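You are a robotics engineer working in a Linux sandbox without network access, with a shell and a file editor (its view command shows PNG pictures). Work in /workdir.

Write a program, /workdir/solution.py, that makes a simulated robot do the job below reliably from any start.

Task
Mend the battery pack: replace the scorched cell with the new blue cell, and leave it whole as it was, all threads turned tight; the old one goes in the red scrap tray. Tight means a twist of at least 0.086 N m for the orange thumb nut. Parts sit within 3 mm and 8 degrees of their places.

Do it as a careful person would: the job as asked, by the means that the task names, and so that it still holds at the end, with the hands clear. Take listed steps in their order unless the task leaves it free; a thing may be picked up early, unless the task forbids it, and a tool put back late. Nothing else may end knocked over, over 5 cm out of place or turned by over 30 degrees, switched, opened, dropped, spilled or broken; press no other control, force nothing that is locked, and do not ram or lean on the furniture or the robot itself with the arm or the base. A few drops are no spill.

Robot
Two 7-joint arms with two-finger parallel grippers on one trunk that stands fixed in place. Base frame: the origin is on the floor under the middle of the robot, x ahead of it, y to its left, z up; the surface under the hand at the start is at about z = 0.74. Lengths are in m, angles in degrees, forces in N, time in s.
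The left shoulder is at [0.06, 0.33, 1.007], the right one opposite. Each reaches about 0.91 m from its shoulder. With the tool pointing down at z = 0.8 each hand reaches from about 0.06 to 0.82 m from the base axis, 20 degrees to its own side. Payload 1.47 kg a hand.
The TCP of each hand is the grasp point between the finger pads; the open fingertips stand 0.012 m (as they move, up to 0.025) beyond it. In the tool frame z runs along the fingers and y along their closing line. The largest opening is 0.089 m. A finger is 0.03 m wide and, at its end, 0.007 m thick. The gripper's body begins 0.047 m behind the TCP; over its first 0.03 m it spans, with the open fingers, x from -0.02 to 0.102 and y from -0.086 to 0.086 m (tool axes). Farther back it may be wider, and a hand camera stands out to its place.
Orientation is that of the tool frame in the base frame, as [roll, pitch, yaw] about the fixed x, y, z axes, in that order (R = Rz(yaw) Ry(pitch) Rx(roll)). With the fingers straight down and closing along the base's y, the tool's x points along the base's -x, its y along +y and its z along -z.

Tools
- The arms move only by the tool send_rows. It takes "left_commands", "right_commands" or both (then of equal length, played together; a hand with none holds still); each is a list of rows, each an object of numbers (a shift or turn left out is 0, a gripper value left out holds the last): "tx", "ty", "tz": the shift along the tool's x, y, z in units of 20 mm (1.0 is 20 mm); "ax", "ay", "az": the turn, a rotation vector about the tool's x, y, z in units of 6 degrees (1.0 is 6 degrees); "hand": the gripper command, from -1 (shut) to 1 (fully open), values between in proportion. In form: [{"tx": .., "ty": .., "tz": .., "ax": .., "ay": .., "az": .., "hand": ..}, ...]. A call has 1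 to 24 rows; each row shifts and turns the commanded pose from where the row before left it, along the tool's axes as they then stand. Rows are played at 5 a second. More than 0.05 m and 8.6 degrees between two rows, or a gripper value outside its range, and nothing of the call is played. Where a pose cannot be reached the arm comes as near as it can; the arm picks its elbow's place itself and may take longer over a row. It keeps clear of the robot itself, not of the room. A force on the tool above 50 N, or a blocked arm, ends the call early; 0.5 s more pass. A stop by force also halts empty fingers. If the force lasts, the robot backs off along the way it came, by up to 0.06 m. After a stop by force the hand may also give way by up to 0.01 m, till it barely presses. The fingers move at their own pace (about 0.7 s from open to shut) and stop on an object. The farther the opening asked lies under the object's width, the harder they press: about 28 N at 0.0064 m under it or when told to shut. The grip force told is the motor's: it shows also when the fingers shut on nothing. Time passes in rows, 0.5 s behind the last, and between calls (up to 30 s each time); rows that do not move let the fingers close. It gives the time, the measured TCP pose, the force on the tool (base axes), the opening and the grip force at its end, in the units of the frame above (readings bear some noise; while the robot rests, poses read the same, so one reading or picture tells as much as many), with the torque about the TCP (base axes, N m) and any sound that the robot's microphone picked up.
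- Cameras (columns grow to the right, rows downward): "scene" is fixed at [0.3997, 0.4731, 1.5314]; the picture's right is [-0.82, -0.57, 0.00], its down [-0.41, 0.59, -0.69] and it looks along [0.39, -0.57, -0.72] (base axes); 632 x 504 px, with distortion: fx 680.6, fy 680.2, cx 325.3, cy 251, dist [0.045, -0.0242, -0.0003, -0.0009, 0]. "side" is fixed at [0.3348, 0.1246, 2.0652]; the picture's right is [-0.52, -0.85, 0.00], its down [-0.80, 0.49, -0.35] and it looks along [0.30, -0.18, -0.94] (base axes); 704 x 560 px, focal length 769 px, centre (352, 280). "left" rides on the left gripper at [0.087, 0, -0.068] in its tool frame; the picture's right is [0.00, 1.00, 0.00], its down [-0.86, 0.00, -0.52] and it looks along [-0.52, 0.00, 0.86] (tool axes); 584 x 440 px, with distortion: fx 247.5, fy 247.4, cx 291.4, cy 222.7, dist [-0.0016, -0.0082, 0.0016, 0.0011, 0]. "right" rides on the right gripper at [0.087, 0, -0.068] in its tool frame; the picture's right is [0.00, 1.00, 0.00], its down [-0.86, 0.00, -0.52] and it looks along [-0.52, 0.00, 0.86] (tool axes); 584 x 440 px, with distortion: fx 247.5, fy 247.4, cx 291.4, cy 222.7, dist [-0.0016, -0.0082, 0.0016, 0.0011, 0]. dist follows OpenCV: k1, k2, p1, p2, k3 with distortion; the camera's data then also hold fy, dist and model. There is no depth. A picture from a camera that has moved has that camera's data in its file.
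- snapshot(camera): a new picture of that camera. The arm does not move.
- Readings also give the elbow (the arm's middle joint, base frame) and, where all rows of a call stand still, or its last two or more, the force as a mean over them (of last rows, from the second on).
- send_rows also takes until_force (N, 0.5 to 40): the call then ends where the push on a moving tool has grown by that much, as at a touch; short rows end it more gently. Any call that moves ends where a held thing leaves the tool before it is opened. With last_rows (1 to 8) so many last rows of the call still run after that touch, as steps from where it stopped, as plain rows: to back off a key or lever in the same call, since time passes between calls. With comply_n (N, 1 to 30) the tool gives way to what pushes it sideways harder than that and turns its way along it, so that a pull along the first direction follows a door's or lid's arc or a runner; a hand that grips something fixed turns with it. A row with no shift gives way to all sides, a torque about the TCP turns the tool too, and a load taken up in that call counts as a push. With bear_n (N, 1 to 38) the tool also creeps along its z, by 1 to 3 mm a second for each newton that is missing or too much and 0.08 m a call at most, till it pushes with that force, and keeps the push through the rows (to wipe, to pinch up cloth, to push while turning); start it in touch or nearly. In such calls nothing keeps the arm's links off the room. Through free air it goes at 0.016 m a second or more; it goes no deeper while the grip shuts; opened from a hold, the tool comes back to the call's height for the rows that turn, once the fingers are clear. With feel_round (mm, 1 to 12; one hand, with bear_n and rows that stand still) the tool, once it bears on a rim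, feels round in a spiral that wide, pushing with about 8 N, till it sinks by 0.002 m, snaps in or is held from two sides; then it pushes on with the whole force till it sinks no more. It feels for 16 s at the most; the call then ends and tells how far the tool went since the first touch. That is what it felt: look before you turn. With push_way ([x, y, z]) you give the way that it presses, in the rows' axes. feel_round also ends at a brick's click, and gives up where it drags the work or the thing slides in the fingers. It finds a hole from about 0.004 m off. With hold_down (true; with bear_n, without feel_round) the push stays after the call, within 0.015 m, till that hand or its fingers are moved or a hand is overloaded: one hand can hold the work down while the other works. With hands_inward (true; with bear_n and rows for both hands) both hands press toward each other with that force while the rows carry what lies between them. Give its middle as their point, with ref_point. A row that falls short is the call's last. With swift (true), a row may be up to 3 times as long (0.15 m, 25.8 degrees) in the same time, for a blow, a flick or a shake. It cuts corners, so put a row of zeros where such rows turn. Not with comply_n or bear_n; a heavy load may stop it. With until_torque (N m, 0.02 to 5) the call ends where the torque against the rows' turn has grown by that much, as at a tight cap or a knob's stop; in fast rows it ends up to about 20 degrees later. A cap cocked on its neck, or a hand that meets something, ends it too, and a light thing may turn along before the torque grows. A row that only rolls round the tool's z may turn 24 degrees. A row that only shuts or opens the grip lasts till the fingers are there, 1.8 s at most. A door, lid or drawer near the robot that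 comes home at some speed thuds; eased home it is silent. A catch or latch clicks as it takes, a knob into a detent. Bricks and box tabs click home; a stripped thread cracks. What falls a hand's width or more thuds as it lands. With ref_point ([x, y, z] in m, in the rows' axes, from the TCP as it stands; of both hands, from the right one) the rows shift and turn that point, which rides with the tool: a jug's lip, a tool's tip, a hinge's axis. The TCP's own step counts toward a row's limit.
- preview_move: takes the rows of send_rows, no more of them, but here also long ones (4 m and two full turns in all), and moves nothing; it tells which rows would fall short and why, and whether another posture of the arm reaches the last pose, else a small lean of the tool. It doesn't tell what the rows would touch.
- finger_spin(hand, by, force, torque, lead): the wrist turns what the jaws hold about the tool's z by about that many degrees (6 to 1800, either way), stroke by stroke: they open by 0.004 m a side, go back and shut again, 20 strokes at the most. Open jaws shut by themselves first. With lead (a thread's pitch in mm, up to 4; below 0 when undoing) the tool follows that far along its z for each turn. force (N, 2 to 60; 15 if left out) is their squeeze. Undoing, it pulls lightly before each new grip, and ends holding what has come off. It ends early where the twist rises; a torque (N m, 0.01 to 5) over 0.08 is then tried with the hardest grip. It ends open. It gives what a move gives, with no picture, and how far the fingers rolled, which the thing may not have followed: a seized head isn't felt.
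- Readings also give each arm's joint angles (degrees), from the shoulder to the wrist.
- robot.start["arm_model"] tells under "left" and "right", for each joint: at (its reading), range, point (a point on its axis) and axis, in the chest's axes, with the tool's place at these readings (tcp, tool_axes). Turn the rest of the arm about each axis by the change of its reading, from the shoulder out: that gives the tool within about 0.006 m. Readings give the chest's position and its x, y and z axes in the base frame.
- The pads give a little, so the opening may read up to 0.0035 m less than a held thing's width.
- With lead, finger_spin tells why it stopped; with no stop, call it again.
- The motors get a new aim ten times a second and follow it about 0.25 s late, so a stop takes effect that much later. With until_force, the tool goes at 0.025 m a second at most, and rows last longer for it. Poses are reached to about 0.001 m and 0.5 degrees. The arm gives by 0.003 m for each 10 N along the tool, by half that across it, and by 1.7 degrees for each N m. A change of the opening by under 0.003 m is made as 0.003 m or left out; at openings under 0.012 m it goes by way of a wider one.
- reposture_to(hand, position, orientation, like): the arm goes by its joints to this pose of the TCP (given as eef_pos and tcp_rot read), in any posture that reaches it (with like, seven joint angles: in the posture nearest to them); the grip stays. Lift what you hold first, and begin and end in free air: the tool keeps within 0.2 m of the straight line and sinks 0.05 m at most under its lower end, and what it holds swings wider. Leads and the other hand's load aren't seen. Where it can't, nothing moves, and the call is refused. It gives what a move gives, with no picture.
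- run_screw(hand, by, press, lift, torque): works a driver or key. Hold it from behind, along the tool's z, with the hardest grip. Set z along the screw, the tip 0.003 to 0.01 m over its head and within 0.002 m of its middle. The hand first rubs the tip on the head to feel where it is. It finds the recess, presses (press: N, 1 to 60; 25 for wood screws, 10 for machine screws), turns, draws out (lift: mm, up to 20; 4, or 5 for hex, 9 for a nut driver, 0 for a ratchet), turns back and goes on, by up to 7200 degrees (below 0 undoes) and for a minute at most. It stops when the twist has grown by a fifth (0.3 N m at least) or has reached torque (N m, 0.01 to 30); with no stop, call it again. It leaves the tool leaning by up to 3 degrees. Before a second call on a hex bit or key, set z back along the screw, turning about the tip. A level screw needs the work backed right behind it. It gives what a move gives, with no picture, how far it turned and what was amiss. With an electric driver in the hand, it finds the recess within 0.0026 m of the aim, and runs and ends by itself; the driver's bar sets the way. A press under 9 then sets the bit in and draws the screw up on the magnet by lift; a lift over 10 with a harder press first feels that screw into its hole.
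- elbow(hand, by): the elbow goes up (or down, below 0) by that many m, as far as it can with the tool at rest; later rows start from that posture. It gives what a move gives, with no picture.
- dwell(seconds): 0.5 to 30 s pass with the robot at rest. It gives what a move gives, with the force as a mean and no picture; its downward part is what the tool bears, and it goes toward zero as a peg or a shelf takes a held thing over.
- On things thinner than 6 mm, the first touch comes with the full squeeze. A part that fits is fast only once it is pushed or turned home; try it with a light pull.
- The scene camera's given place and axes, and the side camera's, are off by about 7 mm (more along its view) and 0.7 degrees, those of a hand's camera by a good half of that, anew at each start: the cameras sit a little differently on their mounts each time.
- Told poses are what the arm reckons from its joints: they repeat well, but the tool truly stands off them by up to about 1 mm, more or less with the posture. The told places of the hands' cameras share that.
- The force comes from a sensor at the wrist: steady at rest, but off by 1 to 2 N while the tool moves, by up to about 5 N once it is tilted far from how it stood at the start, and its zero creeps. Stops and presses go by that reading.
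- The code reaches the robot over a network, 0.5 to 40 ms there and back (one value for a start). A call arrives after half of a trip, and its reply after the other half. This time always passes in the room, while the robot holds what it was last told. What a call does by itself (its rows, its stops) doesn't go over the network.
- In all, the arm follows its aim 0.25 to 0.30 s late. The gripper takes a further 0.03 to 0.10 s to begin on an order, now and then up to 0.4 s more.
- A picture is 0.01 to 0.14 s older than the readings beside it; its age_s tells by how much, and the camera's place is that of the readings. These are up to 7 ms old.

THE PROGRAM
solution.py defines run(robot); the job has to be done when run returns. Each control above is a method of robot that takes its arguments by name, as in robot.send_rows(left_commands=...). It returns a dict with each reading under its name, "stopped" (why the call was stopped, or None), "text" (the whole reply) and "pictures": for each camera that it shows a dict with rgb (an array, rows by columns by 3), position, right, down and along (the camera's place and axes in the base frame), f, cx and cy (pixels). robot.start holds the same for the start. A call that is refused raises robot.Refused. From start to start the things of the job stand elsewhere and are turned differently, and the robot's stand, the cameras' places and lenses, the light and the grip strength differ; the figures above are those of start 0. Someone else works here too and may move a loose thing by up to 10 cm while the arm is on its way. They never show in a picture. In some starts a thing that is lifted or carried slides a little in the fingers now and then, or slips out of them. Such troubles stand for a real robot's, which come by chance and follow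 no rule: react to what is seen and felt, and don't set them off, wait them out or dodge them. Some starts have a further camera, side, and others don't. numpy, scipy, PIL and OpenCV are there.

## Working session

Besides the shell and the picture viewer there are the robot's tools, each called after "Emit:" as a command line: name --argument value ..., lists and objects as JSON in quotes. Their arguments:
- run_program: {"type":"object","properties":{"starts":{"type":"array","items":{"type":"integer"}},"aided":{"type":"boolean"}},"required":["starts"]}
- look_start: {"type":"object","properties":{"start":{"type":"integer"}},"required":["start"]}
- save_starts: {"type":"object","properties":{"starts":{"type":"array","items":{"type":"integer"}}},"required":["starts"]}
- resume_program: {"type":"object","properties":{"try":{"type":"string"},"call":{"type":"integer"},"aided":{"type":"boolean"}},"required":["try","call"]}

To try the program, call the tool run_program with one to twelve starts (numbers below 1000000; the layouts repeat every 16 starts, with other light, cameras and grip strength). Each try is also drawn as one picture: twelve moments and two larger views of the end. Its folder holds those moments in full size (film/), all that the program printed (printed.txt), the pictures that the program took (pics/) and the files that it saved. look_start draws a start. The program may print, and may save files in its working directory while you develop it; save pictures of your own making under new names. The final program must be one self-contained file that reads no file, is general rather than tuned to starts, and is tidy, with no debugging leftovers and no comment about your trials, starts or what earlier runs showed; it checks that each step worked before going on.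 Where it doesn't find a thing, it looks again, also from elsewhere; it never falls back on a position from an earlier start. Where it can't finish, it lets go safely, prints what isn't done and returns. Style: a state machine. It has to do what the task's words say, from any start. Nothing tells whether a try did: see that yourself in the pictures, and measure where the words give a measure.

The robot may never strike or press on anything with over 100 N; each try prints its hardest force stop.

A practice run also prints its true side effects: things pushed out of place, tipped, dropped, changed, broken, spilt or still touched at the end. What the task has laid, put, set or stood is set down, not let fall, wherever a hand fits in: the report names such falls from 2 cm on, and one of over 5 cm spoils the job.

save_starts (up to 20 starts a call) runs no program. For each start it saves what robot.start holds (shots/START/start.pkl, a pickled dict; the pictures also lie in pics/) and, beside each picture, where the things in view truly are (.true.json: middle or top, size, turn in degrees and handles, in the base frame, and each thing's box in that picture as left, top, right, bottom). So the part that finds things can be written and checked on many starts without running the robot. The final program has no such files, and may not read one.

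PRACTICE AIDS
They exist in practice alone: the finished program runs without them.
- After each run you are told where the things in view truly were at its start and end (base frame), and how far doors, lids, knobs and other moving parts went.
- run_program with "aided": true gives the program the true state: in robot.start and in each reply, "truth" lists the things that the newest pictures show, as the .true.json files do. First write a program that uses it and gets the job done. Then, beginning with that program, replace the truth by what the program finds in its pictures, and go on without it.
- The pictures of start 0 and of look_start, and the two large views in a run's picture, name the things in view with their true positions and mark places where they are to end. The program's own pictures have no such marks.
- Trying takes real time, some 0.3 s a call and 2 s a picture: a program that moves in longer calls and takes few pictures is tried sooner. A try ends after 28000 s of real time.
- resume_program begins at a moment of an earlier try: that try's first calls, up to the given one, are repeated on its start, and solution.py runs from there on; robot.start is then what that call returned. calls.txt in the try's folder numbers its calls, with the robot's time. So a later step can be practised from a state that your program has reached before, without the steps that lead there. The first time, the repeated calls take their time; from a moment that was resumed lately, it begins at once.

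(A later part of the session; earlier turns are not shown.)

```bash
cd /workdir && sed -n 1,80p solution.py && echo ... && tail -n 150 solution.py
```

```text
"""Mend a battery pack: swap its scorched cell for the new one and close the pack again.

A state machine undoes the two thumb nuts, parks nuts, cover and contact board on the table,
stands the scorched cell in the scrap tray, fits the new cell and builds the pack up again.
Every part is found with the hand cameras, by fitting its known outline to colour edges, and
is looked at again just before it is gripped and just before it is set in place. A part that
slips away or falls over is searched for, picked up as it lies and stood up again.

Lengths are in metres, angles in degrees; poses are 4 x 4 matrices in the base frame.
"""
from collections import Counter, namedtuple
from dataclasses import dataclass
from enum import Enum, auto
from itertools import product

import cv2
import numpy as np
from scipy.ndimage import uniform_filter
from scipy.spatial import ConvexHull
from scipy.spatial.transform import Rotation

# ------------------------------------------------------------------------------ dimensions

TABLE = 0.74
TRAY_FLOOR = 0.004          # both trays' floors, above the table
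CARRY_LEVEL = 0.874         # whatever travels stays above this height, clear of the nuts
SEARCH_HEIGHT = 1.0         # of the TCP, clear of a part however it has landed
WORK_AREA = ((0.24, 0.94), (-0.56, 0.56))
SEARCH_AREA = ((0.18, 0.94), (-0.56, 0.56))
SIDE_LIMIT = 0.50           # the hands keep within this of the middle, clear of the walls

# The pack, from the middle of its foot; x runs along the row of cells.
PLATE_TOP = 0.016
SOCKET_TOP = 0.0295
STUD_X = 0.067
STUD_TOP = 0.111
SOCKETS_X = (-0.046, -0.023, 0.0, 0.023, 0.046)
THREAD_LENGTH = 0.005
THREAD_PITCH = 0.0008

MAX_OPENING = 0.0889
PAD_MIDDLE = 0.013          # beyond the TCP, of the part of the pads that grips
MAX_STRETCH = 0.636         # shoulder to wrist, with the elbow still a little bent
FULL_STRETCH = 0.648        # and with the arm all but straight
MIN_STRETCH = 0.26          # and with the forearm still clear of the upper arm

# -------------------------------------------------------------------------------- geometry

UP = np.array([0.0, 0.0, 1.0])
RANDOM = np.random.default_rng(0)

Box = namedtuple("Box", "pose low high colour", defaults=(None,))
Piece = namedtuple("Piece", "points colour coloured_up_to", defaults=(np.inf,))


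def frame(position=(0.0, 0.0, 0.0), axes=np.eye(3)):
    pose = np.eye(4)
    pose[:3, :3], pose[:3, 3] = axes, position
    return pose


def turn(axis, angle):
    return frame(axes=Rotation.from_euler(axis, angle, degrees=True).as_matrix())


def raised(pose, height):
    return frame((0.0, 0.0, height)) @ pose


def at_height(pose, height):
    return raised(pose, height - pose[2, 3])


def nudged(pose, twist, pivot=None):
    """The pose shifted and turned (radians) in a pivot's frame, or else about its own origin."""
    pivot = frame(pose[:3, 3]) if pivot is None else pivot
    change = frame(twist[:3], Rotation.from_rotvec(twist[3:]).as_matrix())
    return pivot @ change @ inverse(pivot) @ pose


...
        nut = mounted[0]
        arm = handler.reach_for(nut)
        for strokes in range(1, 20):
            self.stroke(arm, nut, -1)
            if strokes > self.STROKES_PER_THREAD + 0.5:
                handler.hold(arm, nut)
                arm.grasp = inverse(hand_pose((nut.grip_height - 0.001) * UP, 0.0))
                if not arm.feel(raised(arm.pose, 0.016), force=3.5, step=0.002):
                    handler.park(arm)
                    return State.UNDO_NUT
                arm.held, nut.place = None, Place.PACK
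        self.leave_nut(arm, nut)
        raise Setback("the thumb nut doesn't come off")

    def lift_cover(self):
        if self.bench.cover.place is not Place.PACK:
            return State.LIFT_BOARD
        self.handler.park(self.handler.take(self.bench.cover))
        return State.LIFT_COVER

    def lift_board(self):
        if self.bench.board.place is not Place.PACK:
            return State.INSPECT_CELLS
        self.handler.park(self.handler.take(self.bench.board))
        return State.LIFT_BOARD

    def cell_tops(self):
        """The whiteness of each socket's cell top, seen from over the open pack."""
        bench = self.bench
        arm = bench.nearest_arm(bench.holder.pose)
        view = bench.look_from(arm, hand_pose((*bench.holder.pose[:2, 3], 0.92), -155.0 * arm.sign))
        if not bench.spot(view, bench.holder):
            bench.search(bench.holder)
            raise Setback("the pack has moved")
        caps = [transform(bench.holder.pose, CELL_CAP + (x, 0.0, PLATE_TOP)) for x in SOCKETS_X]
        if not view.sees(np.vstack(caps)).all():
            raise Setback("the cells aren't all in view")
        return np.array([np.median(view.values(view.image.min(axis=2), cap)) for cap in caps])

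    def inspect_cells(self):
        bench, tops = self.bench, self.cell_tops()
        darkest, next_darkest = np.sort(tops)[:2]
        if darkest > 0.65 * next_darkest:
            raise Setback("no cell stands out as scorched")
        socket = tops.argmin()
        bench.old_cell.seat = bench.new_cell.seat = frame((SOCKETS_X[socket], 0.0, PLATE_TOP))
        bench.old_cell.place = Place.PACK
        del bench.holder.boxes[1 + socket]
        return State.SCRAP_CELL

    def scrap_pose(self, arm, grasp):
        """The tool pose that stands the held cell in the scrap tray, if it can, in its middle."""
        choices, tool = [], stance(self.bench.old_cell, grasp) @ inverse(grasp)
        for x, y, heading in product((0, -0.03, 0.03), (0, -0.018, 0.018), range(-150, 135, 30)):
            foot = transform(self.bench.scrap.pose, (x, y, TRAY_FLOOR))
            spot = frame(foot) @ turn("z", heading * arm.sign)
            cost = max(arm.stretch(spot @ tool), 0.60) + 0.5 * np.hypot(x, y) + 1e-5 * heading
            choices.append((cost, spot @ tool))
        return min(choices, key=lambda choice: choice[0])[1]

    def scrap_cell(self):
        bench, handler, cell = self.bench, self.handler, self.bench.old_cell
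        if cell.place is Place.SCRAP:
            return State.FIT_CELL
        arm = handler.take_to(cell, lambda arm, grasp: arm.stretch(self.scrap_pose(arm, grasp)))
        for _ in range(4):
            if handler.close_in(arm, bench.scrap,
                                lambda: raised(self.scrap_pose(arm, arm.grasp), 0.06)):
                handler.set_down(arm, self.scrap_pose(arm, arm.grasp) @ arm.grasp, Place.SCRAP)
                return State.SCRAP_CELL
        raise Setback("the scrap tray can't be made out")

    def fit_cell(self):
        bench, handler, cell = self.bench, self.handler, self.bench.new_cell
        if not cell.fitted:
            handler.let_go(handler.install(cell, mouth=SOCKET_TOP - PLATE_TOP), Place.PACK)
        tops = self.cell_tops()
        if tops.min() < 0.65 * np.median(tops):
            raise bench.lose(cell, "doesn't show in its socket")
        return State.FIT_BOARD

    def refit(self, part, mouth):
        handler = self.handler
        if not part.fitted:
            arm = handler.install(part, mouth)
            handler.let_go(arm, Place.PACK)
            if handler.rise_over_seat(handler.view_pack(arm), part) > 0.002:
                handler.take(part)
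                raise Setback(f"the {part.name} isn't down on its seat")

    def fit_board(self):
        self.refit(self.bench.board, mouth=0.030)
        return State.FIT_COVER

    def fit_cover(self):
        self.refit(self.bench.cover, mouth=0.019)
        return State.FIT_NUT

    def fit_nut(self):
        loose = [nut for nut in self.bench.nuts[::-1] if not nut.fitted]
        if not loose:
            return State.TIGHTEN_NUT
        nut = loose[0]
        arm = self.handler.install(nut, mouth=0.010, lift=THREAD_LENGTH)
        arm.held, nut.place = None, Place.PACK
        for _ in range(int(self.STROKES_PER_THREAD) - 1):
            self.stroke(arm, nut, 1)
        if self.leave_nut(arm, nut) > 0.7 * THREAD_LENGTH:
            raise Setback("the thumb nut hasn't run down its thread")
        return State.FIT_NUT

    def tighten_nut(self):
        if not all(nut.fitted for nut in self.bench.nuts):
            return State.FIT_NUT
        loose = [nut for nut in self.bench.nuts if nut not in self.tight]
        if not loose:
            return State.CHECK
        nut = loose[0]
        arm = self.handler.reach_for(nut)
        for _ in range(6):
            twist = self.careful_stroke(arm, nut)
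            if twist >= self.TIGHT:
                break
        if self.leave_nut(arm, nut) > 0.003 or twist < self.TIGHT:
            raise self.bench.lose(nut, "doesn't come tight")
        print(f"A thumb nut is tight, at {twist:.2f} N m.")
        self.tight.append(nut)
        return State.TIGHTEN_NUT

    def check(self):
        """Look the finished work over; whatever is amiss goes back to its step."""
        bench, handler = self.bench, self.handler
        if bench.old_cell.place is not Place.SCRAP:
            self.scrap_cell()
            return State.CHECK
        bench.search(bench.scrap)
        view = bench.active.look()
        if Silhouettes([view], bench.old_cell, []).agreement(bench.old_cell.pose) < 0.0:
            raise bench.lose(bench.old_cell, "doesn't show in the scrap tray")
        bench.search(bench.holder)
        if handler.rise_over_seat(handler.view_pack(bench.active), bench.cover) > 0.003:
            self.tight.clear()
            return State.TIGHTEN_NUT
        for arm in bench.arms:
            arm.stand_by()
        return State.DONE


def run(robot):
    Job(robot).run()
```

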